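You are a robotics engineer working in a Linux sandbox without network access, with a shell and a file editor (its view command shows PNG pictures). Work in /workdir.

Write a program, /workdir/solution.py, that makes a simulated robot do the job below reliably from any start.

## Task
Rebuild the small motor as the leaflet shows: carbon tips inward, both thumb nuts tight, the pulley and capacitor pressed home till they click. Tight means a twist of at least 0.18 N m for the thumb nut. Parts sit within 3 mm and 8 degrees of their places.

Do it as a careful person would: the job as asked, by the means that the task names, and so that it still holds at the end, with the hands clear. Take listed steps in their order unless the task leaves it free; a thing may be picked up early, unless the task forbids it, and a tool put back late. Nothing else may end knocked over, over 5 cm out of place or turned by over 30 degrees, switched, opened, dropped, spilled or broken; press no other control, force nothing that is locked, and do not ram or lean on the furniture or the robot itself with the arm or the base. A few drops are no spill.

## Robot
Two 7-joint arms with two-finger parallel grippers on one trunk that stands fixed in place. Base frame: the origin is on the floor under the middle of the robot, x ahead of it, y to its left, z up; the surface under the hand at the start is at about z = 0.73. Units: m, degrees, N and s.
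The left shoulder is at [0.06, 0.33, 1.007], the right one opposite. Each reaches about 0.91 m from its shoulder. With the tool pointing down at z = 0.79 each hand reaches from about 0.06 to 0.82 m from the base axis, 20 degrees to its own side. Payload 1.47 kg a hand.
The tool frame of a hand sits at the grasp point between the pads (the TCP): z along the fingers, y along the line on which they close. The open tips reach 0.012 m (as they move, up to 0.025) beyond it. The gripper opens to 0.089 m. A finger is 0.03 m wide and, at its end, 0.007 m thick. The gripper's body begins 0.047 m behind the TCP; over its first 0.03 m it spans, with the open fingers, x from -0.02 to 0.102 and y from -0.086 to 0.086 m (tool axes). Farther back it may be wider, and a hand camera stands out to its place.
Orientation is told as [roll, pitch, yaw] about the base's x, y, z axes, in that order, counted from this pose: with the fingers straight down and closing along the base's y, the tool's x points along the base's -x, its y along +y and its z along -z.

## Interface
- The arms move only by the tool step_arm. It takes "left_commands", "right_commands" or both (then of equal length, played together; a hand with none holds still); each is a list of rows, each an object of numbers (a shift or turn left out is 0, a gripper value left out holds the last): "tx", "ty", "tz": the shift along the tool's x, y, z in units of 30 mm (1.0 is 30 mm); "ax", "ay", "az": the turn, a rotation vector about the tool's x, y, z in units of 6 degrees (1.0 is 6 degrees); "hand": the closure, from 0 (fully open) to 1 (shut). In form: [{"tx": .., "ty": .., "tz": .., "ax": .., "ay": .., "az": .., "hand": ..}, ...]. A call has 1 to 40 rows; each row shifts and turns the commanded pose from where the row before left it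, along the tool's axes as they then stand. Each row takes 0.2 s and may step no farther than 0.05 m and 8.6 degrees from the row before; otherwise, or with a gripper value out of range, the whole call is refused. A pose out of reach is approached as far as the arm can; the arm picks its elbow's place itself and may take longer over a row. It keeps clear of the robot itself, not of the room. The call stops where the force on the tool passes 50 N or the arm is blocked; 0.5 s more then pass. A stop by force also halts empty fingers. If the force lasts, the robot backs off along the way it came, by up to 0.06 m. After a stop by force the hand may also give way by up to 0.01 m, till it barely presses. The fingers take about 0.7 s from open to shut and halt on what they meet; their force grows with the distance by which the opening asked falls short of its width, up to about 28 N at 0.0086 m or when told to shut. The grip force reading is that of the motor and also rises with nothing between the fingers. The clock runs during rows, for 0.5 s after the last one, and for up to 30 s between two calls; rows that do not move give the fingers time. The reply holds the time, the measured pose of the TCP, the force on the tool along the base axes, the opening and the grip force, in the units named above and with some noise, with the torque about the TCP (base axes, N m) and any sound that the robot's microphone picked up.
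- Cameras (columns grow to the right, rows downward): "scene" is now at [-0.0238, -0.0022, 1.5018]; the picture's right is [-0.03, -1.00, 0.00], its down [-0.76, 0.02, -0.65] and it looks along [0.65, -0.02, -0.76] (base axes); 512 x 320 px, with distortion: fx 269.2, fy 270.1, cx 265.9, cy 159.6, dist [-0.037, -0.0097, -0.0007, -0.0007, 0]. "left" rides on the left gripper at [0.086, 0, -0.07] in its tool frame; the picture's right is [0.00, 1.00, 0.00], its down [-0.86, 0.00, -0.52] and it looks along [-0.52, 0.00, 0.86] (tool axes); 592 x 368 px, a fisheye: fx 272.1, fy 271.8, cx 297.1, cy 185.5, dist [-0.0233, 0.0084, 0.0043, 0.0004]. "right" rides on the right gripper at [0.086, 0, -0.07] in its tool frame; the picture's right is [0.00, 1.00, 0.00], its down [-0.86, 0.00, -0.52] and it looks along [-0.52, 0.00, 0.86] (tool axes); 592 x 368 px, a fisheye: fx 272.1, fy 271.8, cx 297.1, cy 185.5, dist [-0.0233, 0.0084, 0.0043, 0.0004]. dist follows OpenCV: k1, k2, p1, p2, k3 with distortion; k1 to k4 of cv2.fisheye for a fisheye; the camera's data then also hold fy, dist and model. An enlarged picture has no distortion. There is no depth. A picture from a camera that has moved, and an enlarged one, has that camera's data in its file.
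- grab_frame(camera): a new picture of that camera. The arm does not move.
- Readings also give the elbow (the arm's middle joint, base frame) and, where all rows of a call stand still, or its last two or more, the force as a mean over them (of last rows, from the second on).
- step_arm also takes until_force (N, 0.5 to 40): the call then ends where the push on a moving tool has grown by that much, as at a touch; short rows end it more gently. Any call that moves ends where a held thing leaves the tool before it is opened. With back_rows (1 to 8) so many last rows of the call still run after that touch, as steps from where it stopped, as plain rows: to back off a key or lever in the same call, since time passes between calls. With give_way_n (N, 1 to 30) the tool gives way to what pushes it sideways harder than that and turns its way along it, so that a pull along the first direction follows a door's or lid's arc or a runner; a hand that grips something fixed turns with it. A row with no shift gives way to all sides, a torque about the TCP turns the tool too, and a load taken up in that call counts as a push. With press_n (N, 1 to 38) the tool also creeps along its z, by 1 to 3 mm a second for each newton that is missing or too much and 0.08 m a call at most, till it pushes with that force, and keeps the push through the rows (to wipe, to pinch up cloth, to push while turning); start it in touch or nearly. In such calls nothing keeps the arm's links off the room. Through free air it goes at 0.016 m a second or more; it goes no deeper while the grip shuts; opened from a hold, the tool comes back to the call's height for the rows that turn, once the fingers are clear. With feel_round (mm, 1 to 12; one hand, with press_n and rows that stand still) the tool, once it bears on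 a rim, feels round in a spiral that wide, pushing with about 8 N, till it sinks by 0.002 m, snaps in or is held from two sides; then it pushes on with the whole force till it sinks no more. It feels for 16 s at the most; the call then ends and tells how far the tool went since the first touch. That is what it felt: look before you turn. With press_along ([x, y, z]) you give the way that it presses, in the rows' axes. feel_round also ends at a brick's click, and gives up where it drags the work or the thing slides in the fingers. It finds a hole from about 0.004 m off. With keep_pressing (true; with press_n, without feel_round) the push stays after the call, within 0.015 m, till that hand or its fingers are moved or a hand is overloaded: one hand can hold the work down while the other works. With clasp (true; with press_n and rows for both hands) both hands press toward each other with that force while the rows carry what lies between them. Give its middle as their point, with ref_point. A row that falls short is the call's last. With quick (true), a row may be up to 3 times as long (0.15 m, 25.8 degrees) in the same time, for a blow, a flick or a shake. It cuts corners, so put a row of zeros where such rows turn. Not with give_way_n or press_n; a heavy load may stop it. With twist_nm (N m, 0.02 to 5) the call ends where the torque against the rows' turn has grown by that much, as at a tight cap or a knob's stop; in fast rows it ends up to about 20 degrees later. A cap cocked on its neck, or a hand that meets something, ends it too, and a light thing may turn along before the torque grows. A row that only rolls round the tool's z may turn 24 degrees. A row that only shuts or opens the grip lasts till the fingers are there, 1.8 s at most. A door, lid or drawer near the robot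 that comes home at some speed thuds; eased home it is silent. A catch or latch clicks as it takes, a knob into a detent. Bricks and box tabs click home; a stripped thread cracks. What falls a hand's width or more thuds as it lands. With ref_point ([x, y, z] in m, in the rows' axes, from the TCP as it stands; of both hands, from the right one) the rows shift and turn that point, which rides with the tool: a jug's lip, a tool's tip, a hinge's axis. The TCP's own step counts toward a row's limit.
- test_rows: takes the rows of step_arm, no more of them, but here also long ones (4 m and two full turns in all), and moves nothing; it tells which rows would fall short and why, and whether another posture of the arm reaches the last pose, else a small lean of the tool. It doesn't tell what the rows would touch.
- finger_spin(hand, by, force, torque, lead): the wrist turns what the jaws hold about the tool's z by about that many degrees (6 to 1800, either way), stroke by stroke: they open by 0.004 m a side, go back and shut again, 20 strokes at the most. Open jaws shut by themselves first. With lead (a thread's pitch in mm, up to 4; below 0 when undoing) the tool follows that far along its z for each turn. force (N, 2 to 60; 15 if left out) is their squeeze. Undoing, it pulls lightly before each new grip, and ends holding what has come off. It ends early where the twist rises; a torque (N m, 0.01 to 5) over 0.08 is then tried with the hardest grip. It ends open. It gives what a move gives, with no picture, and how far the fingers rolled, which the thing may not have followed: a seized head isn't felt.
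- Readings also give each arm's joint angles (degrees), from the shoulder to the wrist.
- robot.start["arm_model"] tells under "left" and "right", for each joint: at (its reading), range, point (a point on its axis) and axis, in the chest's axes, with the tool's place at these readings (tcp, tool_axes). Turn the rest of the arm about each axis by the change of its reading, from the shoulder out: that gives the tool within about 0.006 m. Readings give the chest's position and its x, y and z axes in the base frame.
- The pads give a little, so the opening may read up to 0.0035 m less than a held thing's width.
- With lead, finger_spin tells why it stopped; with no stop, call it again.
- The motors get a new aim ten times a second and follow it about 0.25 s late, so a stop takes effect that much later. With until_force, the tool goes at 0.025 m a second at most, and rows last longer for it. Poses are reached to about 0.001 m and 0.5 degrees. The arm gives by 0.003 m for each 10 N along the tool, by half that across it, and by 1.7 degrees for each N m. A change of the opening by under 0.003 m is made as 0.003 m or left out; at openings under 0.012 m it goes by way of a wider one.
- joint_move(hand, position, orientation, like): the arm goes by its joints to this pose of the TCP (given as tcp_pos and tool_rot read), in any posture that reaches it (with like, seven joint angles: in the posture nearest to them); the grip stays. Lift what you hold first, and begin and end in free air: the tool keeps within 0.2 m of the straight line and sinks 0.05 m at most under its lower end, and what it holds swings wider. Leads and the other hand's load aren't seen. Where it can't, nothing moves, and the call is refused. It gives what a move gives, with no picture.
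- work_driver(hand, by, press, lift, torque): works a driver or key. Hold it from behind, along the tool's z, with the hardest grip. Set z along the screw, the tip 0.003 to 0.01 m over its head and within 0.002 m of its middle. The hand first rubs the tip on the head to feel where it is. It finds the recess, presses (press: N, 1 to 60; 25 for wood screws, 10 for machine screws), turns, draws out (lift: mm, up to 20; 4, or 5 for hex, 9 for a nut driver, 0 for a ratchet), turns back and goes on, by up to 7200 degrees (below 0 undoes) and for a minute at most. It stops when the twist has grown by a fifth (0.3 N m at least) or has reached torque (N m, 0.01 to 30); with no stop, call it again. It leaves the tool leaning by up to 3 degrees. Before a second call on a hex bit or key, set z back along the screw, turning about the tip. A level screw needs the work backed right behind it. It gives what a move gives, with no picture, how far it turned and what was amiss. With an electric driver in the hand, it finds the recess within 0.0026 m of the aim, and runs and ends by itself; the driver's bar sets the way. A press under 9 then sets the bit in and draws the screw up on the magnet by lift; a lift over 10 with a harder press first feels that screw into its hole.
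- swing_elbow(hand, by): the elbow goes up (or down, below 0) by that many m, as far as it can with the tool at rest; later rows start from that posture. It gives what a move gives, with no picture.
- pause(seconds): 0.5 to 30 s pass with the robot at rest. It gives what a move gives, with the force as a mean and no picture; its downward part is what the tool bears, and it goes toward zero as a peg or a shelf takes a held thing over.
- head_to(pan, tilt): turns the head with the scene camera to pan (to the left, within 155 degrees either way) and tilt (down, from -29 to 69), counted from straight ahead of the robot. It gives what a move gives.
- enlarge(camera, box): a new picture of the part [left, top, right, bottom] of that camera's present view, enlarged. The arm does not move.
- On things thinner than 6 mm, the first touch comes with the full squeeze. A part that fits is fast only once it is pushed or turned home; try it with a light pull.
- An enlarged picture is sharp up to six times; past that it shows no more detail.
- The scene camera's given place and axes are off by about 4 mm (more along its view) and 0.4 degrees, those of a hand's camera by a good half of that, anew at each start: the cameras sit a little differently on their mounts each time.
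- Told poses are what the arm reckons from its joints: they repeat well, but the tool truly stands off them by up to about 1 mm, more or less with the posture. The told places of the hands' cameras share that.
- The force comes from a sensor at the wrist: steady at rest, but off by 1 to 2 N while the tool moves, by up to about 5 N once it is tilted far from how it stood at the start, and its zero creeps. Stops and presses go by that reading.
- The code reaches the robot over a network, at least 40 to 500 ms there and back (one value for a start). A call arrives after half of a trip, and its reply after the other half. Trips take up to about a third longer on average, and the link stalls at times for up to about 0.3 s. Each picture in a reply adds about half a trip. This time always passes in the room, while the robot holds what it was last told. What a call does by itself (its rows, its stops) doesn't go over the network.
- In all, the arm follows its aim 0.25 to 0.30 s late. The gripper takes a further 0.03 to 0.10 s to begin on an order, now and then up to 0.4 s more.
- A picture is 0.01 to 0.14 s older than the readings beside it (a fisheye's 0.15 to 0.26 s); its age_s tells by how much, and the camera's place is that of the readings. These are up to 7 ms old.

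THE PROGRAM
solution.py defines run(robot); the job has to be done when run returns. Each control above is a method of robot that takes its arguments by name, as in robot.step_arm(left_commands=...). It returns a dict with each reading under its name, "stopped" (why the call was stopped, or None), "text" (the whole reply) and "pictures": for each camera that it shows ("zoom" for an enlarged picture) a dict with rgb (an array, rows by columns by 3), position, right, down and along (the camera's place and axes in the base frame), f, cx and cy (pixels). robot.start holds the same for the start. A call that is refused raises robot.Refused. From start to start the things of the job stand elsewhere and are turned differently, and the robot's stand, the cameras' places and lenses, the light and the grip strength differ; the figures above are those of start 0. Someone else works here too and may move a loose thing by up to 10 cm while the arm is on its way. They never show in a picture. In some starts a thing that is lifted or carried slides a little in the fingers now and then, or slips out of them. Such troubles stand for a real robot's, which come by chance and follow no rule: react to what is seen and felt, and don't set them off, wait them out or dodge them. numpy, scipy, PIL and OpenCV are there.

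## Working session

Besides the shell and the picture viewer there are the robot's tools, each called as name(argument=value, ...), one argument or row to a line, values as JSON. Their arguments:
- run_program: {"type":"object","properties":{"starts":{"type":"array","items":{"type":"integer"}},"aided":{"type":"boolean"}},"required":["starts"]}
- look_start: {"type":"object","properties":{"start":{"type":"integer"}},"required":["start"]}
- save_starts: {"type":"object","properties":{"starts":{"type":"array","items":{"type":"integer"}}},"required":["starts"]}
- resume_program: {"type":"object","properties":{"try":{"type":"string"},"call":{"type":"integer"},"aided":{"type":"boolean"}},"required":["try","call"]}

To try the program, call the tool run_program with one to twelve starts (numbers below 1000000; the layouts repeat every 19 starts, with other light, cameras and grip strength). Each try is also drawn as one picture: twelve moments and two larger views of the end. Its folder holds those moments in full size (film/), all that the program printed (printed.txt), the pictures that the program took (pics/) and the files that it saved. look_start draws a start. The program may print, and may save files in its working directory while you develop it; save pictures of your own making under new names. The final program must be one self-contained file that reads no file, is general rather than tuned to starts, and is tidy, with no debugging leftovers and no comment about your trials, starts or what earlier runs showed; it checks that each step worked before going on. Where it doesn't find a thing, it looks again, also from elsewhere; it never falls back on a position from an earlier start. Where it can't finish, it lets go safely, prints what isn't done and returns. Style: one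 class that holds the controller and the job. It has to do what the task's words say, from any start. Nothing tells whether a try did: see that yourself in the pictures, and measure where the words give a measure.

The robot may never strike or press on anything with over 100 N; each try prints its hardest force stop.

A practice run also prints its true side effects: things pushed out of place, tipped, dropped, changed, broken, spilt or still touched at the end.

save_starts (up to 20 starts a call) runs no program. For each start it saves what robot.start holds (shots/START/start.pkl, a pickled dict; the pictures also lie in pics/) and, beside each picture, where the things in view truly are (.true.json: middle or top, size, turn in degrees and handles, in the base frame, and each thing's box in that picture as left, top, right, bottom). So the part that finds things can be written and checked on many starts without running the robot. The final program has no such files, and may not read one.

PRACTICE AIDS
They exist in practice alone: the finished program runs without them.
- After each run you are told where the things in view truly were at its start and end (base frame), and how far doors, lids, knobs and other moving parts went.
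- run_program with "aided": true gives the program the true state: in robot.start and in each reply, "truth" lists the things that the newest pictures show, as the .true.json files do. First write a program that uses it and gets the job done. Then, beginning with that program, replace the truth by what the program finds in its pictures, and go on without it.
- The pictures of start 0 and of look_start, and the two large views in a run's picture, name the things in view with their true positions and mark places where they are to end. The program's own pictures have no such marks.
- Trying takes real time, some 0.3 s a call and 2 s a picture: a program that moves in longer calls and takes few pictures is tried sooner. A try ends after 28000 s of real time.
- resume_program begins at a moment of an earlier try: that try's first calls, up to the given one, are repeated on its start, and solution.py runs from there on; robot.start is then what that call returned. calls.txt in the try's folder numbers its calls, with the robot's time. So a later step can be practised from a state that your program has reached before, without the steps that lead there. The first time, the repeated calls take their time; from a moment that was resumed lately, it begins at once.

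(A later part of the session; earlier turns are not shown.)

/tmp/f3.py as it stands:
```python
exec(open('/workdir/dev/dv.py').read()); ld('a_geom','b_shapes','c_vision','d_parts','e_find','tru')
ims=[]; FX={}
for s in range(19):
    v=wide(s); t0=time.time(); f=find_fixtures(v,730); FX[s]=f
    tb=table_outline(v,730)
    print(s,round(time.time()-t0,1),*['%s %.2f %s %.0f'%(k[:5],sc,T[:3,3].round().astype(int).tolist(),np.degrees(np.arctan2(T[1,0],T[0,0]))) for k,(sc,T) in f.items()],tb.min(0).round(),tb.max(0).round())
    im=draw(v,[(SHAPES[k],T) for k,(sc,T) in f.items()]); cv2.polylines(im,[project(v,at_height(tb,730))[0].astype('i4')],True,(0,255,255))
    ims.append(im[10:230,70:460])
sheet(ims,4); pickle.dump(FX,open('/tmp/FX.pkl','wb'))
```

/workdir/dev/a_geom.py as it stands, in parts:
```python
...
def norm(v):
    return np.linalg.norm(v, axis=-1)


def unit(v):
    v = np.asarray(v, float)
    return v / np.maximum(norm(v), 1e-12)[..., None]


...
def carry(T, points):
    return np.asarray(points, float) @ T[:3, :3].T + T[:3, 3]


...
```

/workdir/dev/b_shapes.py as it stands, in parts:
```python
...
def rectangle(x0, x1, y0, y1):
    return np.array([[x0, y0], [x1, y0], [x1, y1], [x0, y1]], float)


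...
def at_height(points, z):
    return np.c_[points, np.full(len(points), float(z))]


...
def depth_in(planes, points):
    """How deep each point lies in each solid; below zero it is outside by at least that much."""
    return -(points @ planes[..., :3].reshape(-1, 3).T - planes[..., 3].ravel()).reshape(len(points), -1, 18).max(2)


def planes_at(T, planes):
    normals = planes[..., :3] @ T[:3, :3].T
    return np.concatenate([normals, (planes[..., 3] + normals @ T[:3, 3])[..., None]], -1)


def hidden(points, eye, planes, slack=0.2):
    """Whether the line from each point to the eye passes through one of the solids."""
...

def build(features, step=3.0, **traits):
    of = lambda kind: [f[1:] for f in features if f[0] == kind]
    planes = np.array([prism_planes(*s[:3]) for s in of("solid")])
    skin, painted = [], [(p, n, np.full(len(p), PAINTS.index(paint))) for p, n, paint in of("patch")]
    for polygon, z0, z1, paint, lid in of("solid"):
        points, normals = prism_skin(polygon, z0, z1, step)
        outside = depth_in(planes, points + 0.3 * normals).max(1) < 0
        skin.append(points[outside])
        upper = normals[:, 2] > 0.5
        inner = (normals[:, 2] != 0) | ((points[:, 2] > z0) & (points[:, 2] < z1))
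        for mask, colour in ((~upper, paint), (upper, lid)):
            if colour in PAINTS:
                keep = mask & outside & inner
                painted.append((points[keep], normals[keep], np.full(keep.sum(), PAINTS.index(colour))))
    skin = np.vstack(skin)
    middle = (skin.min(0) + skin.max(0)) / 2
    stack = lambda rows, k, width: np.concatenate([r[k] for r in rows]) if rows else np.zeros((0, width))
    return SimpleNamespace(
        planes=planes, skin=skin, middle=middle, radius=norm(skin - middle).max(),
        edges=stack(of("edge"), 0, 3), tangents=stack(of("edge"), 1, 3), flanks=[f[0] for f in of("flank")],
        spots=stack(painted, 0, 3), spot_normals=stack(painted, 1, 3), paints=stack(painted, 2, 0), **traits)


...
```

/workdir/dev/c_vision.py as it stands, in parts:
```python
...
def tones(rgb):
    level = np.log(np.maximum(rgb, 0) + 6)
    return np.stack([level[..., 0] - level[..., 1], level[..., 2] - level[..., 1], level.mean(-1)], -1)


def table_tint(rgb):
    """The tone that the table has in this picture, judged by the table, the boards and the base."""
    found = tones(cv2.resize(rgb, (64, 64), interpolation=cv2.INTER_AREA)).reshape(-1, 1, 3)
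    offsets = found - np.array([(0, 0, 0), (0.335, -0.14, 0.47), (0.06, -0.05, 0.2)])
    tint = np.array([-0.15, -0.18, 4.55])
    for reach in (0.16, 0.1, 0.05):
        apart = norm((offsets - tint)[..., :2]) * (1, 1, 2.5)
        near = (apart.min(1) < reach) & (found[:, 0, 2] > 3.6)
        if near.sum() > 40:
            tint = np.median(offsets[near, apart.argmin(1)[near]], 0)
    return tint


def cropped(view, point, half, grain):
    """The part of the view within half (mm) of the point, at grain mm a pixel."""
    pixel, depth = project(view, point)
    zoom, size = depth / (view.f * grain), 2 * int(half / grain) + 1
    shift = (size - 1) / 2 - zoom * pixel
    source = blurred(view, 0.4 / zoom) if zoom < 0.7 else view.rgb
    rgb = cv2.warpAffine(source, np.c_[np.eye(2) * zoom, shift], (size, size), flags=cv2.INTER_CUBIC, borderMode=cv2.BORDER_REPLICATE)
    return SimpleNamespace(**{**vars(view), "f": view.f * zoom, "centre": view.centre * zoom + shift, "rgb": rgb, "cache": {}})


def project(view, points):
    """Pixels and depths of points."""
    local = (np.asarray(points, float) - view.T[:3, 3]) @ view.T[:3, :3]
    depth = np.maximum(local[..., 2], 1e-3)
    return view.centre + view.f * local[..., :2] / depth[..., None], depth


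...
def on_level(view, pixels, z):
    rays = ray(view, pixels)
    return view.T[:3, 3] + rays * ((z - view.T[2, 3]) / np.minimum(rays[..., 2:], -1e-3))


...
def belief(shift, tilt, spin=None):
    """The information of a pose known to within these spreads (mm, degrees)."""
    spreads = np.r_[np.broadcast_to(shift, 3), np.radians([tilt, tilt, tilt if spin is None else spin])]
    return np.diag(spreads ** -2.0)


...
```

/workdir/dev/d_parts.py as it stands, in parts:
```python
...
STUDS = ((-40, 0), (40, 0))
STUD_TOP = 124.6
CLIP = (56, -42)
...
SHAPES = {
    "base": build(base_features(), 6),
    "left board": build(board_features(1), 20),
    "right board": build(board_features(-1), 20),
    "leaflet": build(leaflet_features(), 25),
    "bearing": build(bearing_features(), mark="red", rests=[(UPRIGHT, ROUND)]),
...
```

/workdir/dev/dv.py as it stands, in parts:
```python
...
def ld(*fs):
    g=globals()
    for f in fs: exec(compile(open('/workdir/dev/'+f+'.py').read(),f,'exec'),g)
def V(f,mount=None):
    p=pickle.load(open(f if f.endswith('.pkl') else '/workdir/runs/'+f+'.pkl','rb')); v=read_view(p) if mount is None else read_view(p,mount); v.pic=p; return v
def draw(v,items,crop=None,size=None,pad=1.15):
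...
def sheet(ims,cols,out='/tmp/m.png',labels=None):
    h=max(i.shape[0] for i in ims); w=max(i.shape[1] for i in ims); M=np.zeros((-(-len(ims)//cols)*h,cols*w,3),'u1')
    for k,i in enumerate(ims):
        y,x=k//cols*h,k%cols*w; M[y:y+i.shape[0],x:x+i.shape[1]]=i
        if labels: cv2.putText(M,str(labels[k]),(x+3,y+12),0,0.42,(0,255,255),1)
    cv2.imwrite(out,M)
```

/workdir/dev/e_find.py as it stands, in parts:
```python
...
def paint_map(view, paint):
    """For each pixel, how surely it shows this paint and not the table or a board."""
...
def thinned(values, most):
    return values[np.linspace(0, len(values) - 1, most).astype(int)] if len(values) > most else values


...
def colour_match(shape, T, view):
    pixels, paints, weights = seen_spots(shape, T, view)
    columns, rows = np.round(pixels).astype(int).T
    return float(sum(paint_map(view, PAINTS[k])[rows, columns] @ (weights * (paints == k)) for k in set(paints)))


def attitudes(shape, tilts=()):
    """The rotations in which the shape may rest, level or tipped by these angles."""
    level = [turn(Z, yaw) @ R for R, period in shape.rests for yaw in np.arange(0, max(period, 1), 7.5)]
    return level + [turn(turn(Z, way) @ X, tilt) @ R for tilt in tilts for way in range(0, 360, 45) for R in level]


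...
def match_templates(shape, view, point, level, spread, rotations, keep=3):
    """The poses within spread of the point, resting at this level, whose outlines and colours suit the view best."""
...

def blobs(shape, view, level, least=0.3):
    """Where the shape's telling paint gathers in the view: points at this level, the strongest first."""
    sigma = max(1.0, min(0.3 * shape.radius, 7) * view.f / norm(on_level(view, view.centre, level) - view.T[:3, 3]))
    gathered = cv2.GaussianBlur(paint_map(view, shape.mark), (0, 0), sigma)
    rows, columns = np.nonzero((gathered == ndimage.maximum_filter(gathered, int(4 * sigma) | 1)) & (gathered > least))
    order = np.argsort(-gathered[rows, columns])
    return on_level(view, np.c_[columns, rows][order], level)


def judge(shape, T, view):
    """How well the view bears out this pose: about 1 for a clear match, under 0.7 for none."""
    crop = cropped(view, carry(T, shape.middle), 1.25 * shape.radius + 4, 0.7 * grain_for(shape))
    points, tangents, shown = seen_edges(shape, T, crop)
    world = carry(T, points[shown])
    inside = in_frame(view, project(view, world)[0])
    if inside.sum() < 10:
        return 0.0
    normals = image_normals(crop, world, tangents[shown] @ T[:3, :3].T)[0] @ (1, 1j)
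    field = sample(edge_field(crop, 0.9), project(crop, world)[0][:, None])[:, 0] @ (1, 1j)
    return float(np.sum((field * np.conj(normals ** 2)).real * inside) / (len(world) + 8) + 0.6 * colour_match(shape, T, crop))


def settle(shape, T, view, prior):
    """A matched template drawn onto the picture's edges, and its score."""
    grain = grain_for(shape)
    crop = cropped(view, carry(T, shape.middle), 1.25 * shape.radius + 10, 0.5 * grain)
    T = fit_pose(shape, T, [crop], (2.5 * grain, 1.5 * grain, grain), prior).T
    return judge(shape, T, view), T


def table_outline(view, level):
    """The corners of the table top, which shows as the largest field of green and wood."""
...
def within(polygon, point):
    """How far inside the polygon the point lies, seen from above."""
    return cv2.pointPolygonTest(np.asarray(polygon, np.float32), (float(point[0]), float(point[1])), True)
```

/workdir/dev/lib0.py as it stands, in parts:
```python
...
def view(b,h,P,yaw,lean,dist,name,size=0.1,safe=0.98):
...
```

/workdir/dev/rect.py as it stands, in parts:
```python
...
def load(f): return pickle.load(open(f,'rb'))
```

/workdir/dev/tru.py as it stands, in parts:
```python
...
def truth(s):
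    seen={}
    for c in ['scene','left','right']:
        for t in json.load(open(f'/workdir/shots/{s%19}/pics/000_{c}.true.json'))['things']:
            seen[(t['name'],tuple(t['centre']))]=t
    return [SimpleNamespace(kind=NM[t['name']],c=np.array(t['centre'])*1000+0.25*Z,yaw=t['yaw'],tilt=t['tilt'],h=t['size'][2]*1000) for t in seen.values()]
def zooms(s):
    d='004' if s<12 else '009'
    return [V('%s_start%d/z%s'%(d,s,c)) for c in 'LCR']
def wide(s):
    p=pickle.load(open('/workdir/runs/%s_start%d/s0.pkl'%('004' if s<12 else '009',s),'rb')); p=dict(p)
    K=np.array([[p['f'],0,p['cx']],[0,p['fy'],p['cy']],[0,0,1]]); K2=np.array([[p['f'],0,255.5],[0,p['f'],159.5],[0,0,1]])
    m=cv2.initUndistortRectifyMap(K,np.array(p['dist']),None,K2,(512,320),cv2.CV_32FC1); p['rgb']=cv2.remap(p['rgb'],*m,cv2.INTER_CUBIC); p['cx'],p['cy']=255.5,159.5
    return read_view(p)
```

View /tmp/m.png

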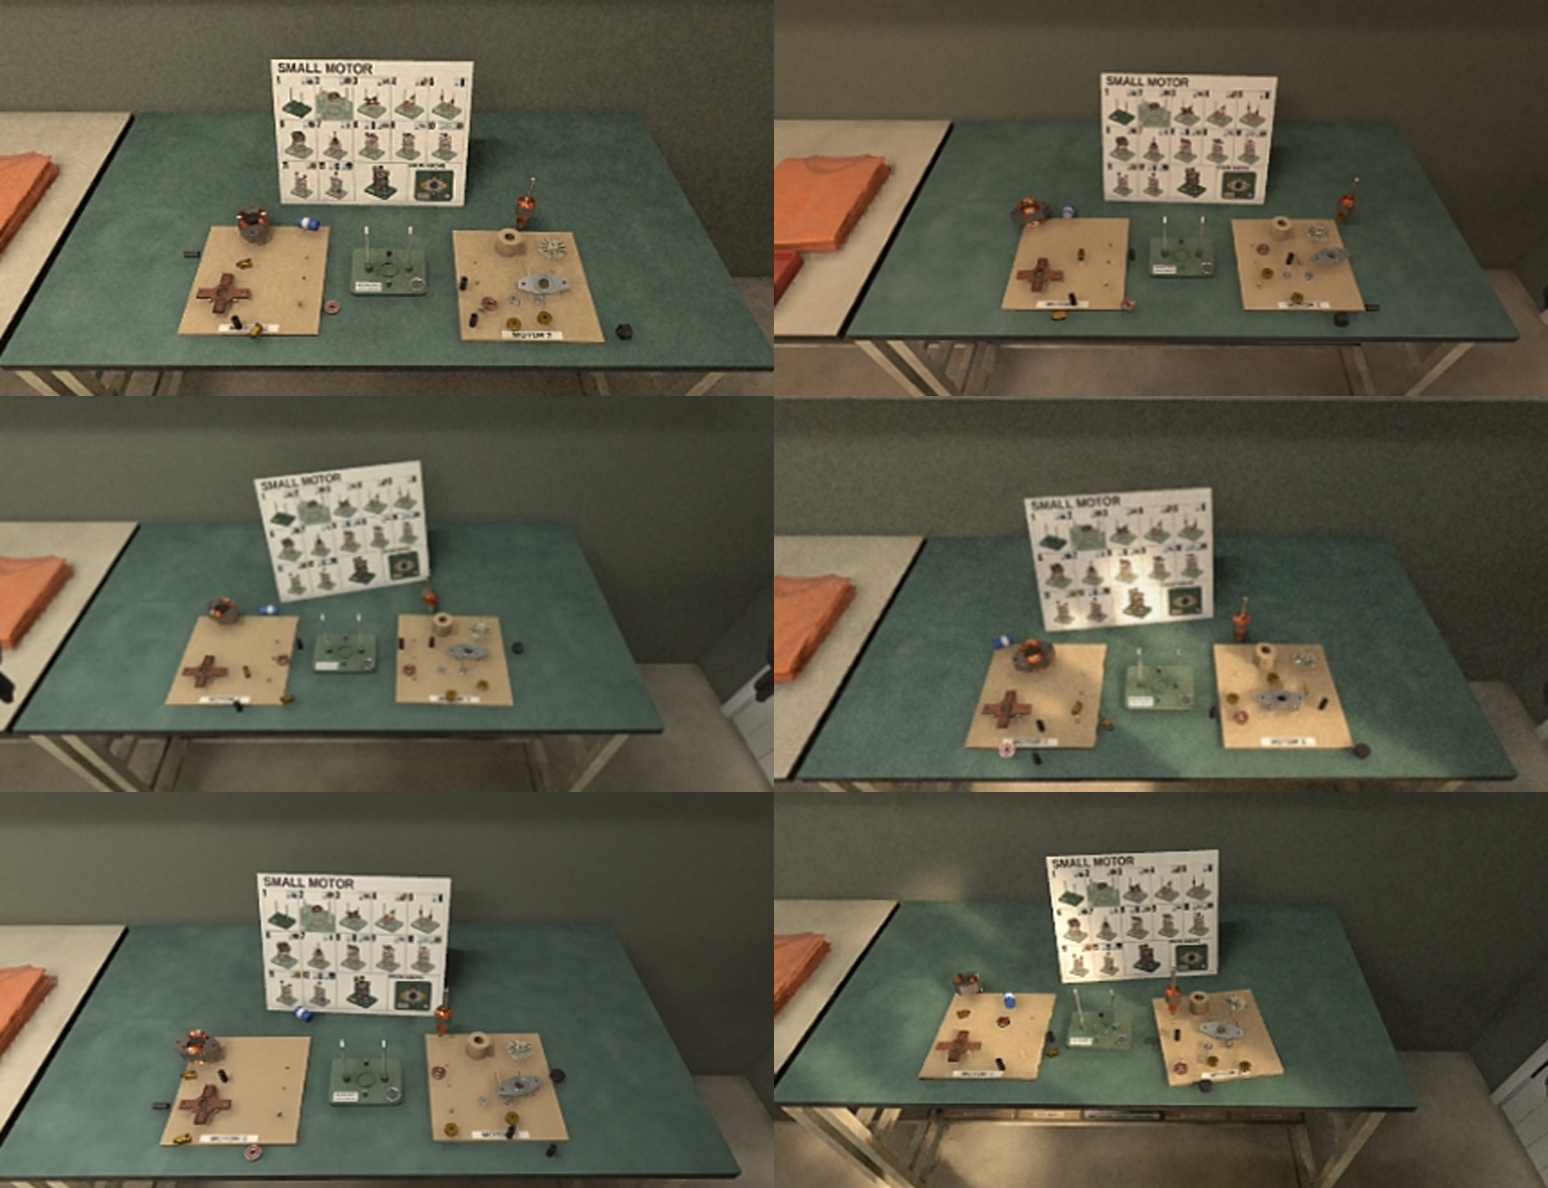

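```bash
cd /workdir/dev; cat > /tmp/f2.py <<'E'
exec(open('/workdir/dev/dv.py').read()); ld('a_geom','b_shapes','c_vision','d_parts','e_find','tru')
for s in range(19):
    v=wide(s); print(s,v.tint.round(2),zooms(s)[1].tint.round(2),'wall',tones(v.rgb[20:40,100:150]).mean((0,1)).round(2),'floor',tones(v.rgb[250:270,240:270]).mean((0,1)).round(2),'bench',tones(v.rgb[75:80,60:80]).mean((0,1)).round(2))
for f in ['005_start0/plate_top','005_start0/b_top','009_start0/seat','005_start0/pul_o','005_start0/wash_top','009_start7/rotl0','009_start0/hold3','009_start0/nut0']: print(f,V(f).tint.round(2))
E
python3 /tmp/f2.py
```

```text
0 [-0.2  -0.12  4.19] [-0.14 -0.18  4.55] wall [ 0.04 -0.21  4.59] floor [ 0.14 -0.23  4.56] bench [ 0.11 -0.22  5.08]
1 [-0.17 -0.15  4.52] [-0.16 -0.15  4.63] wall [ 0.02 -0.18  4.64] floor [ 0.12 -0.21  4.51] bench [ 0.25 -0.24  5.08]
2 [-0.19 -0.11  4.02] [-0.12 -0.2   4.41] wall [ 0.05 -0.23  4.47] floor [ 0.17 -0.32  4.03] bench [ 0.04 -0.24  4.39]
3 [-0.18 -0.1   4.1 ] [-0.11 -0.19  4.5 ] wall [ 0.09 -0.23  4.47] floor [ 0.14 -0.16  4.71] bench [ 0.15 -0.27  4.9 ]
4 [-0.18 -0.16  4.26] [-0.17 -0.16  4.49] wall [ 0.02 -0.19  4.38] floor [ 0.13 -0.21  4.48] bench [ 0.05 -0.22  4.52]
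5 [-0.19 -0.07  4.26] [-0.13 -0.17  4.65] wall [ 0.06 -0.2   4.76] floor [ 0.12 -0.17  4.77] bench [ 0.13 -0.21  5.23]
6 [-0.06 -0.14  4.3 ] [-0.21 -0.11  4.65] wall [-0.02 -0.16  4.62] floor [ 0.04 -0.12  4.57] bench [ 0.03 -0.16  5.01]
7 [-0.19 -0.15  4.47] [-0.19 -0.15  4.58] wall [-0.   -0.18  4.58] floor [ 0.06 -0.12  4.65] bench [ 0.07 -0.2   5.05]
8 [-0.06 -0.16  4.14] [-0.25 -0.12  4.41] wall [-0.06 -0.15  4.47] floor [ 0.03 -0.18  4.28] bench [ 0.01 -0.17  4.97]
9 [-0.2  -0.15  4.22] [-0.14 -0.22  4.61] wall [ 0.04 -0.26  4.49] floor [ 0.14 -0.27  4.84] bench [ 0.4  -0.4   4.76]
10 [-0.19 -0.2   4.36] [-0.19 -0.2   4.48] wall [ 0.01 -0.24  4.4 ] floor [ 0.08 -0.21  4.42] bench [ 0.03 -0.26  4.5 ]
11 [-0.16 -0.15  4.33] [-0.14 -0.17  4.46] wall [ 0.03 -0.21  4.42] floor [ 0.14 -0.22  4.64] bench [ 0.06 -0.22  4.61]
12 [-0.21 -0.15  4.01] [-0.14 -0.24  4.4 ] wall [ 0.04 -0.24  4.33] floor [ 0.14 -0.27  4.5 ] bench [ 0.12 -0.33  4.69]
13 [-0.21 -0.11  4.09] [-0.15 -0.2   4.43] wall [ 0.04 -0.23  4.43] floor [ 0.13 -0.23  4.54] bench [ 0.1  -0.25  4.96]
14 [-0.19 -0.14  4.39] [-0.18 -0.14  4.47] wall [-0.01 -0.18  4.45] floor [ 0.11 -0.2   4.57] bench [ 0.11 -0.2   5.04]
15 [-0.22 -0.09  4.13] [-0.16 -0.18  4.6 ] wall [ 0.04 -0.22  4.42] floor [ 0.1  -0.17  4.67] bench [ 0.05 -0.25  4.49]
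16 [-0.18 -0.13  4.42] [-0.17 -0.13  4.61] wall [ 0.01 -0.17  4.61] floor [ 0.11 -0.21  4.46] bench [ 0.08 -0.18  5.06]
17 [-0.2  -0.09  3.98] [-0.13 -0.18  4.52] wall [ 0.06 -0.21  4.46] floor [ 0.16 -0.27  4.32] bench [ 0.12 -0.23  4.98]
18 [-0.19 -0.16  4.21] [-0.15 -0.2   4.5 ] wall [ 0.02 -0.21  4.44] floor [ 0.09 -0.17  4.57] bench [ 0.13 -0.23  4.89]
005_start0/plate_top [-0.17 -0.13  4.73]
005_start0/b_top [-0.16 -0.14  4.54]
009_start0/seat [-0.11 -0.2   4.6 ]
005_start0/pul_o [-0.16 -0.17  4.46]
005_start0/wash_top [-0.16 -0.16  4.53]
009_start7/rotl0 [-0.19 -0.15  4.37]
009_start0/hold3 [-0.18 -0.15  4.59]
009_start0/nut0 [-0.16 -0.16  4.41]
```

```bash
cd /workdir/dev; python3 - <<'E'
s=open('c_vision.py').read()
i=s.index('def table_tint'); j=s.index('def cropped')
s=s[:i]+'''def table_tint(rgb):
    """The tone that the table has in this picture, judged by the table itself or else by a board."""
    found = tones(cv2.resize(rgb, (96, 96), interpolation=cv2.INTER_AREA)).reshape(-1, 3)
    found = found[found[:, 2] > 3.7]
    green = found[(found[:, 0] < -0.06) & (found[:, 1] < 0.05)]
    wood = found - (0.335, -0.14, 0.47)
    wood = wood[norm(wood[:, :2] - (-0.16, -0.17)) < 0.13]
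    chosen = green if len(green) > 400 else wood
    if len(chosen) < 100:
        return np.array([-0.16, -0.17, 4.55])
    return np.median(chosen[chosen[:, 2] >= np.percentile(chosen[:, 2], 20)], 0)


'''+s[j:]
open('c_vision.py','w').write(s)
E
python3 /tmp/f3.py
```

```text
0 1.5 left  1.07 [601, 261, 739] -90 right 1.18 [586, -268, 739] -91 base 0.92 [613, 0, 742] -91 leafl 1.22 [838, 39, 730] -2 [ 398. -708.] [1203.  707.]
1 1.5 left  1.05 [636, 201, 739] -89 right 1.13 [641, -318, 739] -90 base 0.91 [650, -58, 742] -90 leafl 1.24 [860, -102, 730] 10 [ 429. -769.] [1248.  643.]
2 1.2 left  1.09 [550, 390, 739] -83 right 1.17 [547, -127, 739] -89 base 0.92 [559, 150, 742] -91 leafl 1.18 [758, 121, 730] 3 [ 340. -554.] [1158.  860.]
3 1.1 left  1.14 [652, 214, 739] -90 right 1.14 [648, -305, 739] -90 base 0.87 [663, -46, 742] -89 leafl 1.24 [880, -56, 730] -3 [ 444. -746.] [1254.  661.]
4 1.0 left  1.10 [545, 211, 739] -90 right 1.16 [557, -304, 739] -91 base 0.88 [558, -49, 742] -90 leafl 1.18 [758, -33, 730] 2 [ 340. -756.] [1158.  658.]
5 1.0 left  1.03 [678, 331, 739] -94 right 1.17 [684, -203, 739] -93 base 0.86 [704, 53, 742] -90 leafl 1.25 [869, 83, 730] -3 [ 491. -645.] [1296.  755.]
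6 1.0 left  1.10 [553, 321, 739] -90 right 1.12 [549, -209, 739] -90 base 0.91 [561, 61, 742] -90 leafl 1.24 [773, 2, 730] -1 [ 348. -636.] [1164.  774.]
7 1.0 left  1.09 [651, 362, 739] -90 right 1.10 [651, -151, 739] -92 base 0.83 [662, 105, 742] -89 leafl 1.28 [914, 89, 730] 14 [ 445. -597.] [1254.  805.]
8 1.0 left  1.08 [549, 252, 739] -90 right 1.14 [549, -265, 739] -90 base 0.88 [560, -7, 742] -91 leafl 1.27 [778, 5, 730] 6 [ 345. -714.] [1159.  692.]
9 1.0 left  0.97 [649, 231, 739] -88 right 1.19 [646, -336, 739] -96 base 0.89 [663, -53, 742] -90 leafl 1.25 [877, 34, 730] 7 [ 447. -755.] [1258.  650.]
10 1.0 left  1.06 [545, 434, 739] -90 right 1.14 [535, -133, 739] -94 base 0.85 [560, 148, 742] -91 leafl 1.19 [765, 122, 730] -10 [ 341. -557.] [1161.  853.]
11 1.0 left  1.04 [545, 269, 739] -90 right 1.15 [544, -254, 739] -90 base 0.75 [555, 8, 742] -92 leafl 1.13 [775, 73, 730] 10 [ 340. -699.] [1160.  722.]
12 1.0 left  0.97 [624, 352, 739] -89 right 1.12 [640, -171, 739] -90 base 0.84 [657, 89, 742] -90 leafl 1.23 [871, 42, 730] -6 [ 440. -618.] [1251.  791.]
13 1.0 left  1.04 [601, 214, 739] -90 right 1.08 [603, -311, 739] -90 base 0.87 [618, -49, 742] -90 leafl 1.06 [814, -81, 730] -5 [ 394. -770.] [1230.  673.]
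14 1.0 left  1.13 [637, 236, 739] -90 right 1.18 [640, -267, 739] -90 base 0.90 [653, -10, 742] -90 leafl 1.28 [872, 13, 730] -9 [ 434. -719.] [1251.  692.]
15 1.0 left  1.16 [547, 211, 739] -90 right 1.09 [553, -299, 739] -94 base 0.88 [559, -50, 742] -88 leafl 1.19 [783, -82, 730] 1 [ 342. -760.] [1159.  657.]
16 1.3 left  1.07 [554, 310, 739] -90 right 1.08 [561, -218, 739] -89 base 0.90 [567, 49, 742] -90 leafl 1.14 [793, 76, 730] -1 [ 348. -667.] [1174.  760.]
17 1.2 left  1.10 [523, 393, 739] -89 right 1.16 [561, -192, 739] -85 base 0.93 [564, 106, 742] -90 leafl 1.15 [774, 149, 730] -5 [ 349. -601.] [1157.  815.]
18 1.1 left  1.09 [712, 414, 739] -90 right 1.04 [711, -123, 739] -81 base 0.81 [722, 153, 742] -91 leafl 1.17 [924, 60, 730] 5 [ 500. -563.] [1326.  862.]
```

```bash
cd /workdir/dev; cat >> e_find.py <<'E'


def find_kind(shape, view, level_at, allowed):
    """Scores and poses of all that could be this part; level_at gives the height of the ground, allowed sifts places."""
    found, tried = [], []
    lift = min(shape.middle[2], 60 if shape.radius > 60 else 35)
    for seed in blobs(shape, view, level_at(on_level(view, view.centre, TABLE)) + lift):
        if len(tried) >= 10 or not allowed(seed) or any(norm(seed - other) < 0.5 * shape.radius for other in tried):
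            continue
        tried.append(seed)
        for T in match_templates(shape, view, seed, level_at(seed), 0.6 * shape.radius + 3, attitudes(shape), 2):
            score, T = settle(shape, T, view, belief((8, 8, 1), 6, 8))
            if allowed(carry(T, shape.middle)):
                found.append((score, T))
    return found
E
sed -i 's/^STUD_TOP = 124.6/STUD_TOP = 124.6\nTABLE = 730.0/' d_parts.py
cat > /tmp/f4.py <<'E'
exec(open('/workdir/dev/dv.py').read()); ld('a_geom','b_shapes','c_vision','d_parts','e_find','tru')
FX=pickle.load(open('/tmp/FX.pkl','rb')); OUT={}
COUNT=dict(bearing=2,plate=1,holder=2,sleeve=4,stator=1,rotor=1,fan=1,bracket=1,washer=2,nut=2,capacitor=1,pulley=1)
for s in map(int,sys.argv[1:]):
    t0=time.time(); f=FX[s]; tb=table_outline(wide(s),730); vs=zooms(s)
    polys=[carry(f[k][1],at_height(rectangle(-130,130,-140,140),0))[:,:2] for k in ('left board','right board')]
    leaf=planes_at(f['leaflet'][1],SHAPES['leaflet'].planes)
    level=lambda p:739 if max(within(q,p) for q in polys)>0 else 730
    eye=vs[0].T[:3,3]
    allowed=lambda p:within(tb,p)>10 and not hidden(np.array([p]),eye,leaf,3)[0]
    C=[(sc,k,T,i) for k in COUNT for i,v in enumerate(vs) for sc,T in find_kind(SHAPES[k],v,level,allowed)]
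    pickle.dump(C,open('/tmp/cand%d.pkl'%s,'wb')); print(s,len(C),round(time.time()-t0,1),end='; ',flush=True)
E
cat > /tmp/f5.py <<'E'
exec(open('/workdir/dev/dv.py').read()); ld('a_geom','b_shapes','c_vision','d_parts','e_find','tru')
COUNT=dict(bearing=2,plate=1,holder=2,sleeve=4,stator=1,rotor=1,fan=1,bracket=1,washer=2,nut=2,capacitor=1,pulley=1)
import collections
TP=collections.defaultdict(list);FP=collections.defaultdict(list)
for s in range(19):
    C=sorted(pickle.load(open('/tmp/cand%d.pkl'%s,'rb')),key=lambda c:-c[0]); tr=truth(s); acc=[]
    for sc,k,T,i in C:
        m=carry(T,SHAPES[k].middle)
        if any(max(depth_in(planes_at(T2,SHAPES[k2].planes),carry(T,thinned(SHAPES[k].skin,100))).max(1).__gt__(-1).mean(),0)>0.25 or norm(m-carry(T2,SHAPES[k2].middle))<10 for _,k2,T2 in acc): continue
        n=sum(a[1]==k for a in acc)
        if n>=COUNT[k]:
            if sc>0.6 and len([1 for x in FP[k] if x[1]==s])==0: FP[k].append((round(sc,2),s))
            continue
        if sc<0.5: continue
        acc.append((sc,k,T)); TP[k].append((round(sc,2),s))
    for t in tr:
        d=[norm(carry(T,SHAPES[k].middle)-t.c) for sc,k,T in acc if k==t.kind]
        if not d or min(d)>22: print('miss',s,t.kind,t.c,t.tilt,np.round(d))
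    print(s,len(acc),end=' | ')
    pickle.dump(acc,open('/tmp/acc%d.pkl'%s,'wb'))
print()
for k in COUNT: print(k,'TP',[(float(a),b) for a,b in sorted(TP[k])[:4]],'med',np.median([a for a,b in TP[k]]),'FP',[(float(a),b) for a,b in sorted(FP[k])[::-1][:3]])
E
export OMP_NUM_THREADS=1 OPENBLAS_NUM_THREADS=1; (python3 /tmp/f4.py 0 1 2 3 4 5 6 7 8 9 & python3 /tmp/f4.py 10 11 12 13 14 15 16 17 18; wait); python3 /tmp/f5.py
```

```text
10 287 15.8; 0 305 17.3; 1 259 14.6; 11 301 17.9; 2 244 16.5; 12 254 15.3; 3 292 16.8; 13 287 17.1; 14 268 15.5; 4 298 17.7; 15 297 17.4; 5 284 16.4; 16 289 17.6; 6 328 18.5; 17 278 16.1; 7 270 15.4; 18 280 16.9; 8 267 16.5; 9 240 14.3; miss 0 washer [ 529.   -241.    748.25] 0 [459.  74.]
miss 0 washer [ 528.   -291.    748.25] 0 [509.  83.]
0 19 | miss 1 washer [ 593.   -335.    748.25] 0 [557.  89.]
1 19 | miss 2 holder [393.   445.   746.25] 36 [119.]
miss 2 washer [ 493.   -102.    748.25] 0 [83. 77.]
miss 2 washer [ 494.   -152.    748.25] 0 [79. 86.]
2 18 | miss 3 washer [ 593.   -285.    748.25] 0 [569. 513.]
miss 3 washer [ 593.   -335.    748.25] 0 [615. 554.]
3 19 | miss 4 washer [ 504.   -279.    748.25] 0 [513.  76.]
miss 4 washer [ 503.   -329.    748.25] 0 [562.  87.]
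4 19 | miss 5 washer [ 635.   -180.    748.25] 0 [49. 85.]
5 19 | miss 6 stator [658.   417.   762.25] 0 [23.]
miss 6 washer [ 492.   -197.    748.25] 0 [74. 77.]
miss 6 washer [ 492.   -247.    748.25] 0 [91. 83.]
6 19 | miss 7 washer [ 595.   -130.    748.25] 0 [489.  82.]
miss 7 washer [ 593.   -179.    748.25] 0 [532.  73.]
7 19 | miss 8 washer [ 493.   -235.    748.25] 0 [75. 82.]
miss 8 washer [ 493.   -285.    748.25] 0 [82. 76.]
8 18 | miss 9 bearing [489.   305.   739.25] 21 [615.]
miss 9 washer [ 593.   -305.    748.25] 0 [553.  81.]
miss 9 washer [ 588.   -355.    748.25] 0 [602.  77.]
9 18 | miss 10 washer [ 483.   -103.    748.25] 0 [77. 83.]
miss 10 washer [ 480.   -153.    748.25] 0 [86. 79.]
10 19 | miss 11 bearing [ 470.   -170.    746.25] 0 [486. 483.]
miss 11 washer [ 492.   -235.    748.25] 3 [524. 507.]
miss 11 washer [ 493.   -285.    748.25] 3 [574. 557.]
11 19 | miss 12 washer [ 593.   -135.    748.25] 0 [477.  99.]
miss 12 washer [ 593.   -185.    748.25] 0 [517.  65.]
12 19 | miss 13 washer [ 543.   -285.    748.25] 0 [502.  71.]
miss 13 washer [ 543.   -335.    748.25] 0 [551.  80.]
13 19 | miss 14 washer [ 591.   -233.    748.25] 0 [491.  90.]
miss 14 washer [ 591.   -283.    748.25] 0 [541.  82.]
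14 19 | miss 15 washer [ 500.   -269.    748.25] 0 [483.  77.]
miss 15 washer [ 496.   -319.    748.25] 0 [532.  86.]
15 19 | miss 16 rotor [ 685.   -118.    809.25] 0 [23.]
miss 16 washer [ 499.   -189.    748.25] 0 [ 71. 519.]
miss 16 washer [ 500.   -239.    750.25] 19 [ 79. 569.]
16 19 | miss 17 washer [ 503.   -224.    748.25] 0 [52. 75.]
17 19 | miss 18 plate [640.   470.   751.25] 0 [26.]
miss 18 stator [848.   504.   759.25] 16 [30.]
miss 18 washer [ 644.   -107.    748.25] 0 [540. 523.]
miss 18 washer [ 652.   -156.    748.25] 0 [590. 573.]
18 19 | 
bearing TP [(0.59, 8), (0.82, 7), (0.83, 0), (0.83, 3)] med 0.91 FP [(0.85, 11)]
plate TP [(0.98, 18), (1.06, 5), (1.06, 12), (1.07, 14)] med 1.09 FP []
holder TP [(0.65, 10), (0.67, 7), (0.71, 14), (0.79, 4)] med 0.88 FP []
sleeve TP [(0.61, 8), (0.79, 13), (0.81, 3), (0.84, 18)] med 1.0550000000000002 FP [(1.03, 4), (1.0, 12), (0.88, 5)]
stator TP [(0.73, 18), (0.75, 12), (0.76, 5), (0.76, 7)] med 0.83 FP []
rotor TP [(0.73, 5), (0.74, 4), (0.82, 8), (0.82, 9)] med 0.85 FP []
fan TP [(0.9, 18), (0.93, 11), (0.95, 3), (0.96, 17)] med 1.01 FP []
bracket TP [(0.99, 3), (1.01, 11), (1.05, 7), (1.05, 9)] med 1.07 FP [(0.8, 8), (0.8, 3), (0.79, 6)]
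washer TP [(0.77, 3), (0.78, 7), (0.78, 15), (0.79, 12)] med 0.85 FP [(0.89, 14), (0.89, 9), (0.83, 1)]
nut TP [(0.96, 7), (0.99, 6), (0.99, 15), (1.0, 3)] med 1.05 FP []
capacitor TP [(0.78, 13), (0.82, 11), (0.92, 7), (0.92, 17)] med 1.01 FP []
pulley TP [(0.75, 2), (0.84, 6), (0.88, 5), (0.9, 11)] med 1.02 FP [(0.78, 10), (0.74, 17), (0.74, 4)]
```

```bash
cd /workdir/dev; python3 - <<'E'
s=open('e_find.py').read()
s=s.replace('''def attitudes(''','''def spill(shape, T, view):
    """How much the shape's telling paint goes on beyond its outline, as it wouldn't round the real thing."""
    pixels, depth = project(view, carry(T, thinned(shape.skin, 300)))
    mask = np.zeros(view.rgb.shape[:2], np.uint8)
    cv2.fillConvexPoly(mask, cv2.convexHull(np.round(pixels).astype(np.int32)), 1)
    away = cv2.distanceTransform(1 - mask, cv2.DIST_L2, 3) * depth.mean() / view.f
    ring = np.argwhere((away > 2) & (away < 5))
    if not len(ring):
        return 0.0
    ring = thinned(ring, 150)
    shown = ~hidden(view.T[:3, 3] + ray(view, ring[:, ::-1]) * (depth.max() + 60), view.T[:3, 3], view.blockers)
    return float(np.mean(paint_map(view, shape.mark)[tuple(ring.T)] * shown))


def attitudes(''')
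s=s.replace('''    return float(np.sum((field * np.conj(normals ** 2)).real * inside) / (len(world) + 8) + 0.6 * colour_match(shape, T, crop))''','''    edges = np.sum((field * np.conj(normals ** 2)).real * inside) / (len(world) + 8)
    return float(edges + 0.6 * colour_match(shape, T, crop) - (0.6 * spill(shape, T, crop) if shape.mark else 0))''').replace("1.25 * shape.radius + 4, 0.7","1.25 * shape.radius + 6, 0.7").replace("len(tried) >= 10","len(tried) >= 20")
open('e_find.py','w').write(s)
s=open('b_shapes.py').read()
s=s.replace("def build(features, step=3.0, **traits):","def build(features, step=3.0, mark=None, rests=()):").replace("paints=stack(painted, 2, 0), **traits)","paints=stack(painted, 2, 0), mark=mark, rests=rests)")
open('b_shapes.py','w').write(s)
E
sed -i 's/min(d)>22/min(d)>31/' /tmp/f5.py
export OMP_NUM_THREADS=1 OPENBLAS_NUM_THREADS=1; (python3 /tmp/f4.py 0 1 2 3 4 5 6 7 8 9 & python3 /tmp/f4.py 10 11 12 13 14 15 16 17 18; wait); python3 /tmp/f5.py
```

```text
10 340 17.8; 0 353 19.3; 1 286 15.4; 11 347 19.2; 2 273 17.7; 12 298 17.0; 3 342 18.5; 13 335 18.9; 14 301 16.8; 4 334 18.9; 5 324 17.5; 15 345 19.1; 16 319 18.5; 6 396 21.7; 17 308 16.8; 7 319 17.5; 18 312 17.8; 8 307 18.3; 9 270 15.3; miss 0 washer [ 529.   -241.    748.25] 0 [459.  77.]
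miss 0 washer [ 528.   -291.    748.25] 0 [509. 102.]
0 19 | 1 19 | miss 2 holder [393.   445.   746.25] 36 [119.]
2 18 | miss 3 washer [ 593.   -285.    748.25] 0 [569. 458.]
miss 3 washer [ 593.   -335.    748.25] 0 [615. 508.]
3 19 | miss 4 washer [ 503.   -329.    748.25] 0 [ 47. 562.]
4 19 | 5 19 | miss 6 washer [ 492.   -197.    748.25] 0 [42. 96.]
6 19 | 7 19 | miss 8 washer [ 493.   -235.    748.25] 0 [ 75. 507.]
miss 8 washer [ 493.   -285.    748.25] 0 [ 82. 557.]
8 18 | miss 9 bearing [489.   305.   739.25] 21 [615.]
9 18 | miss 10 washer [ 483.   -103.    748.25] 0 [ 78. 536.]
miss 10 washer [ 480.   -153.    748.25] 0 [ 86. 585.]
10 19 | miss 11 bearing [ 470.   -170.    746.25] 0 [486. 483.]
miss 11 washer [ 492.   -235.    748.25] 3 [524. 507.]
miss 11 washer [ 493.   -285.    748.25] 3 [574. 557.]
11 19 | miss 12 washer [ 593.   -135.    748.25] 0 [ 89. 247.]
miss 12 washer [ 593.   -185.    748.25] 0 [ 80. 248.]
12 19 | miss 13 washer [ 543.   -285.    748.25] 0 [458. 502.]
miss 13 washer [ 543.   -335.    748.25] 0 [507. 551.]
13 19 | 14 19 | miss 15 washer [ 496.   -319.    748.25] 0 [47. 81.]
15 19 | miss 16 washer [ 500.   -239.    750.25] 19 [45. 79.]
16 19 | 17 19 | miss 18 washer [ 644.   -107.    748.25] 0 [147.  74.]
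miss 18 washer [ 652.   -156.    748.25] 0 [192.  72.]
18 19 | 
bearing TP [(0.53, 8), (0.82, 0), (0.82, 7), (0.83, 3)] med 0.91 FP [(0.85, 11)]
plate TP [(0.96, 18), (1.05, 5), (1.05, 12), (1.06, 14)] med 1.08 FP []
holder TP [(0.64, 10), (0.66, 7), (0.71, 4), (0.71, 14)] med 0.88 FP []
sleeve TP [(0.51, 8), (0.75, 13), (0.79, 18), (0.8, 3)] med 1.04 FP [(0.99, 4), (0.82, 12), (0.82, 9)]
stator TP [(0.72, 18), (0.75, 5), (0.75, 7), (0.75, 12)] med 0.82 FP []
rotor TP [(0.73, 5), (0.74, 4), (0.82, 8), (0.82, 9)] med 0.85 FP []
fan TP [(0.89, 18), (0.93, 11), (0.94, 3), (0.96, 5)] med 1.01 FP []
bracket TP [(0.96, 11), (0.99, 3), (1.03, 16), (1.04, 0)] med 1.06 FP [(0.64, 18), (0.64, 12)]
washer TP [(0.51, 12), (0.63, 13), (0.64, 11), (0.65, 8)] med 0.73 FP [(0.71, 14), (0.68, 10), (0.68, 9)]
nut TP [(0.95, 7), (0.98, 5), (0.98, 6), (0.98, 15)] med 1.0350000000000001 FP []
capacitor TP [(0.67, 13), (0.74, 11), (0.87, 7), (0.88, 4)] med 0.99 FP []
pulley TP [(0.62, 2), (0.82, 6), (0.86, 5), (0.87, 13)] med 1.0 FP [(0.71, 4), (0.62, 17)]
```

```bash
cd /workdir/dev; cat > /tmp/f6.py <<'E'
exec(open('/workdir/dev/dv.py').read()); ld('a_geom','b_shapes','c_vision','d_parts','e_find','tru')
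ims=[];lab=[]
for s,kind in ((0,'washer'),(13,'washer'),(4,'sleeve'),(14,'washer'),(11,'bearing'),(12,'washer')):
    C=sorted([c for c in pickle.load(open('/tmp/cand%d.pkl'%s,'rb')) if c[1]==kind],key=lambda c:-c[0]); vs=zooms(s); seen=[]
    for sc,k,T,i in C:
        if len(seen)<8 and all(norm(T[:3,3]-q)>12 for q in seen):
            seen.append(T[:3,3]); ims.append(draw(vs[i],[(SHAPES[k],T)],0,170,2.2)); lab.append('%d %.2f c%.2f s%.2f'%(s,sc,colour_match(SHAPES[k],T,vs[i]),spill(SHAPES[k],T,vs[i])))
    while len(ims)%8: ims.append(ims[-1]*0); lab.append('')
sheet(ims,8,labels=lab)
E
python3 /tmp/f6.py
```

```text
(no output)
```

View /tmp/m.png

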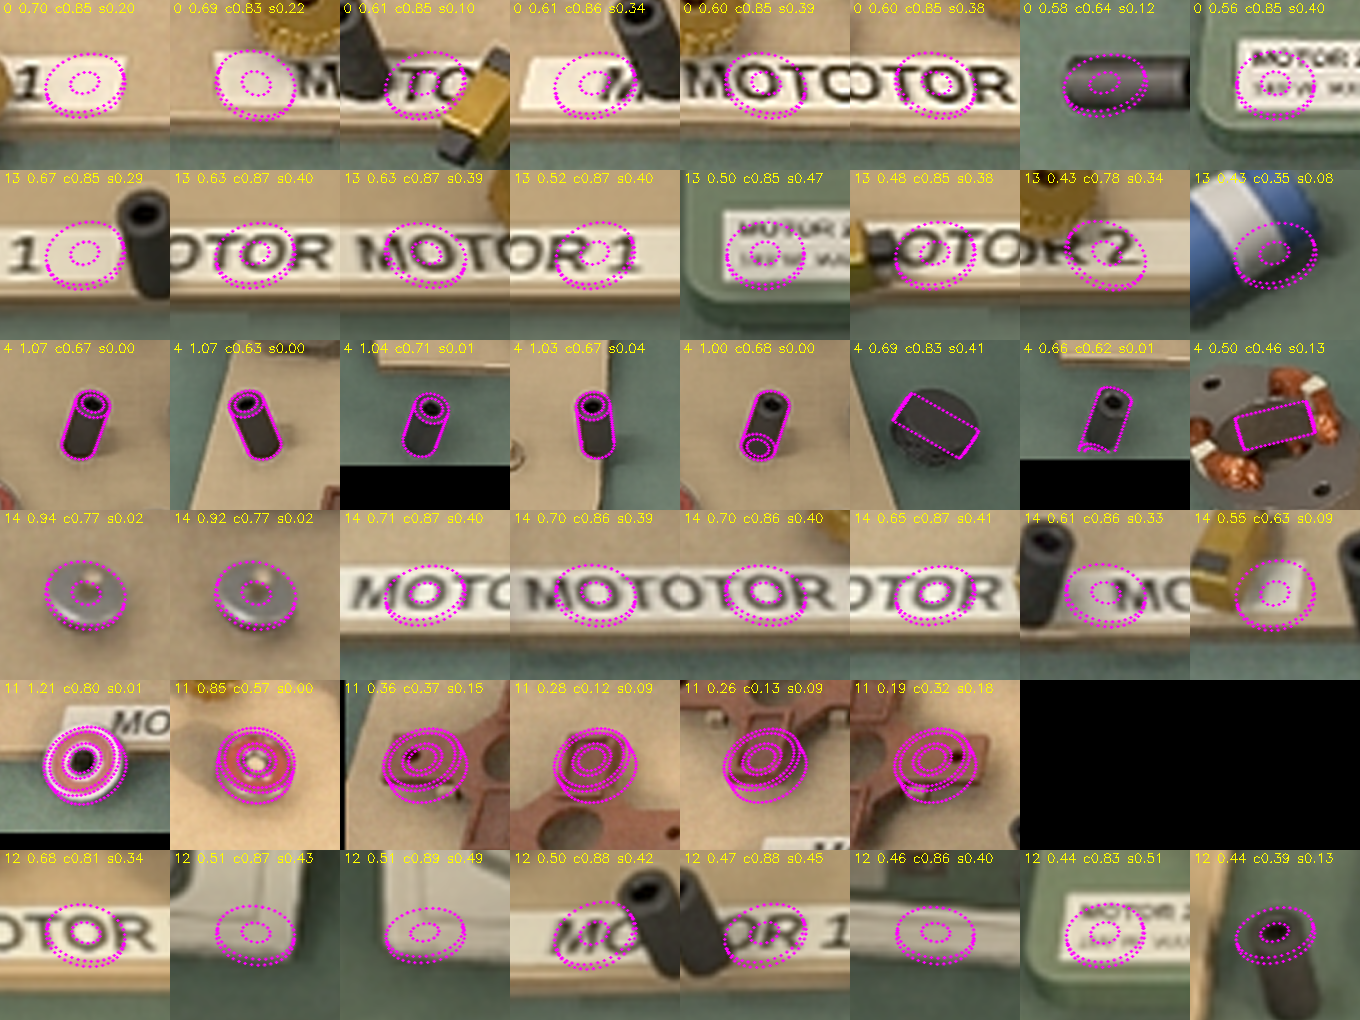

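```bash
cd /workdir/dev; python3 - <<'E'
s=open('e_find.py').read()
i=s.index('def blobs'); j=s.index('def judge')
s=s[:i]+'''def blobs(shape, view, level):
    """Where the shape's telling paint stands out in the view: points at this level, the strongest first."""
    scale = view.f / norm(on_level(view, view.centre, level) - view.T[:3, 3])
    paint = paint_map(view, shape.mark)
    sigma = max(1.0, 0.4 * min(shape.radius, 35) * scale)
    gathered = cv2.GaussianBlur(paint, (0, 0), sigma) - cv2.GaussianBlur(paint, (0, 0), 2.5 * sigma)
    rows, columns = np.nonzero((gathered == ndimage.maximum_filter(gathered, int(3 * sigma) | 1)) & (gathered > 0.08))
    return on_level(view, np.c_[columns, rows][np.argsort(-gathered[rows, columns])], level)


'''+s[j:]
s=s.replace("if len(tried) >= 20 or","if len(tried) >= 14 or")
s+='''

def same_place(shape, T, other_shape, other_T, eye):
    """Whether two finds are two readings of one thing: they lie in one another, or in one line of sight."""
    middle, other = carry(T, shape.middle), carry(other_T, other_shape.middle)
    if norm(middle - other) > shape.radius + other_shape.radius + 10:
        return False
    inside = depth_in(planes_at(other_T, other_shape.planes), carry(T, thinned(shape.skin, 100))).max(1) > -0.5
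    aside = norm(np.cross(unit(middle - eye), other - middle))
    return inside.mean() > 0.35 or aside < 0.55 * min(shape.radius, other_shape.radius)
'''
open('e_find.py','w').write(s)
s=open('/tmp/f5.py').read()
i=s.index("        if any(max(depth"); j=s.index("        n=sum")
s=s[:i]+"        if any(same_place(SHAPES[k],T,SHAPES[k2],T2,np.array([-26,0,1499.])) for _,k2,T2 in acc): continue\n"+s[j:]
open('/tmp/f5.py','w').write(s)
E
export OMP_NUM_THREADS=1 OPENBLAS_NUM_THREADS=1; (python3 /tmp/f4.py 0 1 2 3 4 5 6 7 8 9 & python3 /tmp/f4.py 10 11 12 13 14 15 16 17 18; wait); python3 /tmp/f5.py
```

```text
0 343 18.4; 10 352 20.1; 1 285 15.4; 11 391 23.4; 2 326 18.5; 12 319 19.2; 3 335 18.4; 13 357 20.4; 4 352 20.1; 14 300 17.3; 5 377 22.7; 15 350 20.5; 6 394 22.4; 16 351 19.6; 7 342 19.7; 17 359 21.2; 8 310 17.5; 18 333 18.9; 9 280 16.1; 0 19 | 1 19 | miss 2 holder [393.   445.   746.25] 36 [119.]
2 18 | miss 3 washer [ 593.   -335.    748.25] 0 [ 52. 615.]
3 19 | 4 19 | 5 19 | 6 19 | 7 19 | miss 8 sleeve [ 387.   -157.    736.25] 90 [369. 153. 303. 589.]
8 18 | 9 19 | 10 19 | miss 11 washer [ 492.   -235.    748.25] 3 [507. 462.]
miss 11 washer [ 493.   -285.    748.25] 3 [557. 512.]
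11 19 | 12 19 | 13 19 | 14 19 | 15 19 | miss 16 washer [ 500.   -239.    750.25] 19 [45. 96.]
16 19 | 17 19 | 18 19 | 
bearing TP [(0.53, 8), (0.78, 3), (0.82, 0), (0.82, 7)] med 0.91 FP []
plate TP [(0.97, 18), (1.05, 5), (1.05, 12), (1.06, 14)] med 1.08 FP []
holder TP [(0.64, 10), (0.66, 7), (0.71, 4), (0.71, 14)] med 0.88 FP []
sleeve TP [(0.51, 8), (0.75, 13), (0.8, 3), (0.8, 18)] med 1.04 FP [(0.71, 1), (0.65, 15), (0.65, 14)]
stator TP [(0.72, 18), (0.73, 13), (0.74, 7), (0.75, 5)] med 0.82 FP []
rotor TP [(0.73, 5), (0.74, 4), (0.81, 9), (0.82, 8)] med 0.84 FP []
fan TP [(0.89, 18), (0.91, 11), (0.94, 5), (0.95, 3)] med 1.01 FP []
bracket TP [(0.96, 11), (0.99, 3), (1.03, 16), (1.04, 0)] med 1.06 FP [(0.64, 18)]
washer TP [(0.57, 11), (0.64, 11), (0.69, 1), (0.71, 18)] med 0.945 FP [(0.89, 3), (0.79, 6), (0.79, 0)]
nut TP [(0.94, 7), (0.98, 5), (0.98, 6), (0.98, 15)] med 1.04 FP []
capacitor TP [(0.67, 13), (0.74, 11), (0.87, 7), (0.88, 4)] med 0.99 FP []
pulley TP [(0.61, 2), (0.83, 6), (0.86, 5), (0.87, 13)] med 1.005 FP [(0.63, 12), (0.62, 17), (0.62, 5)]
```

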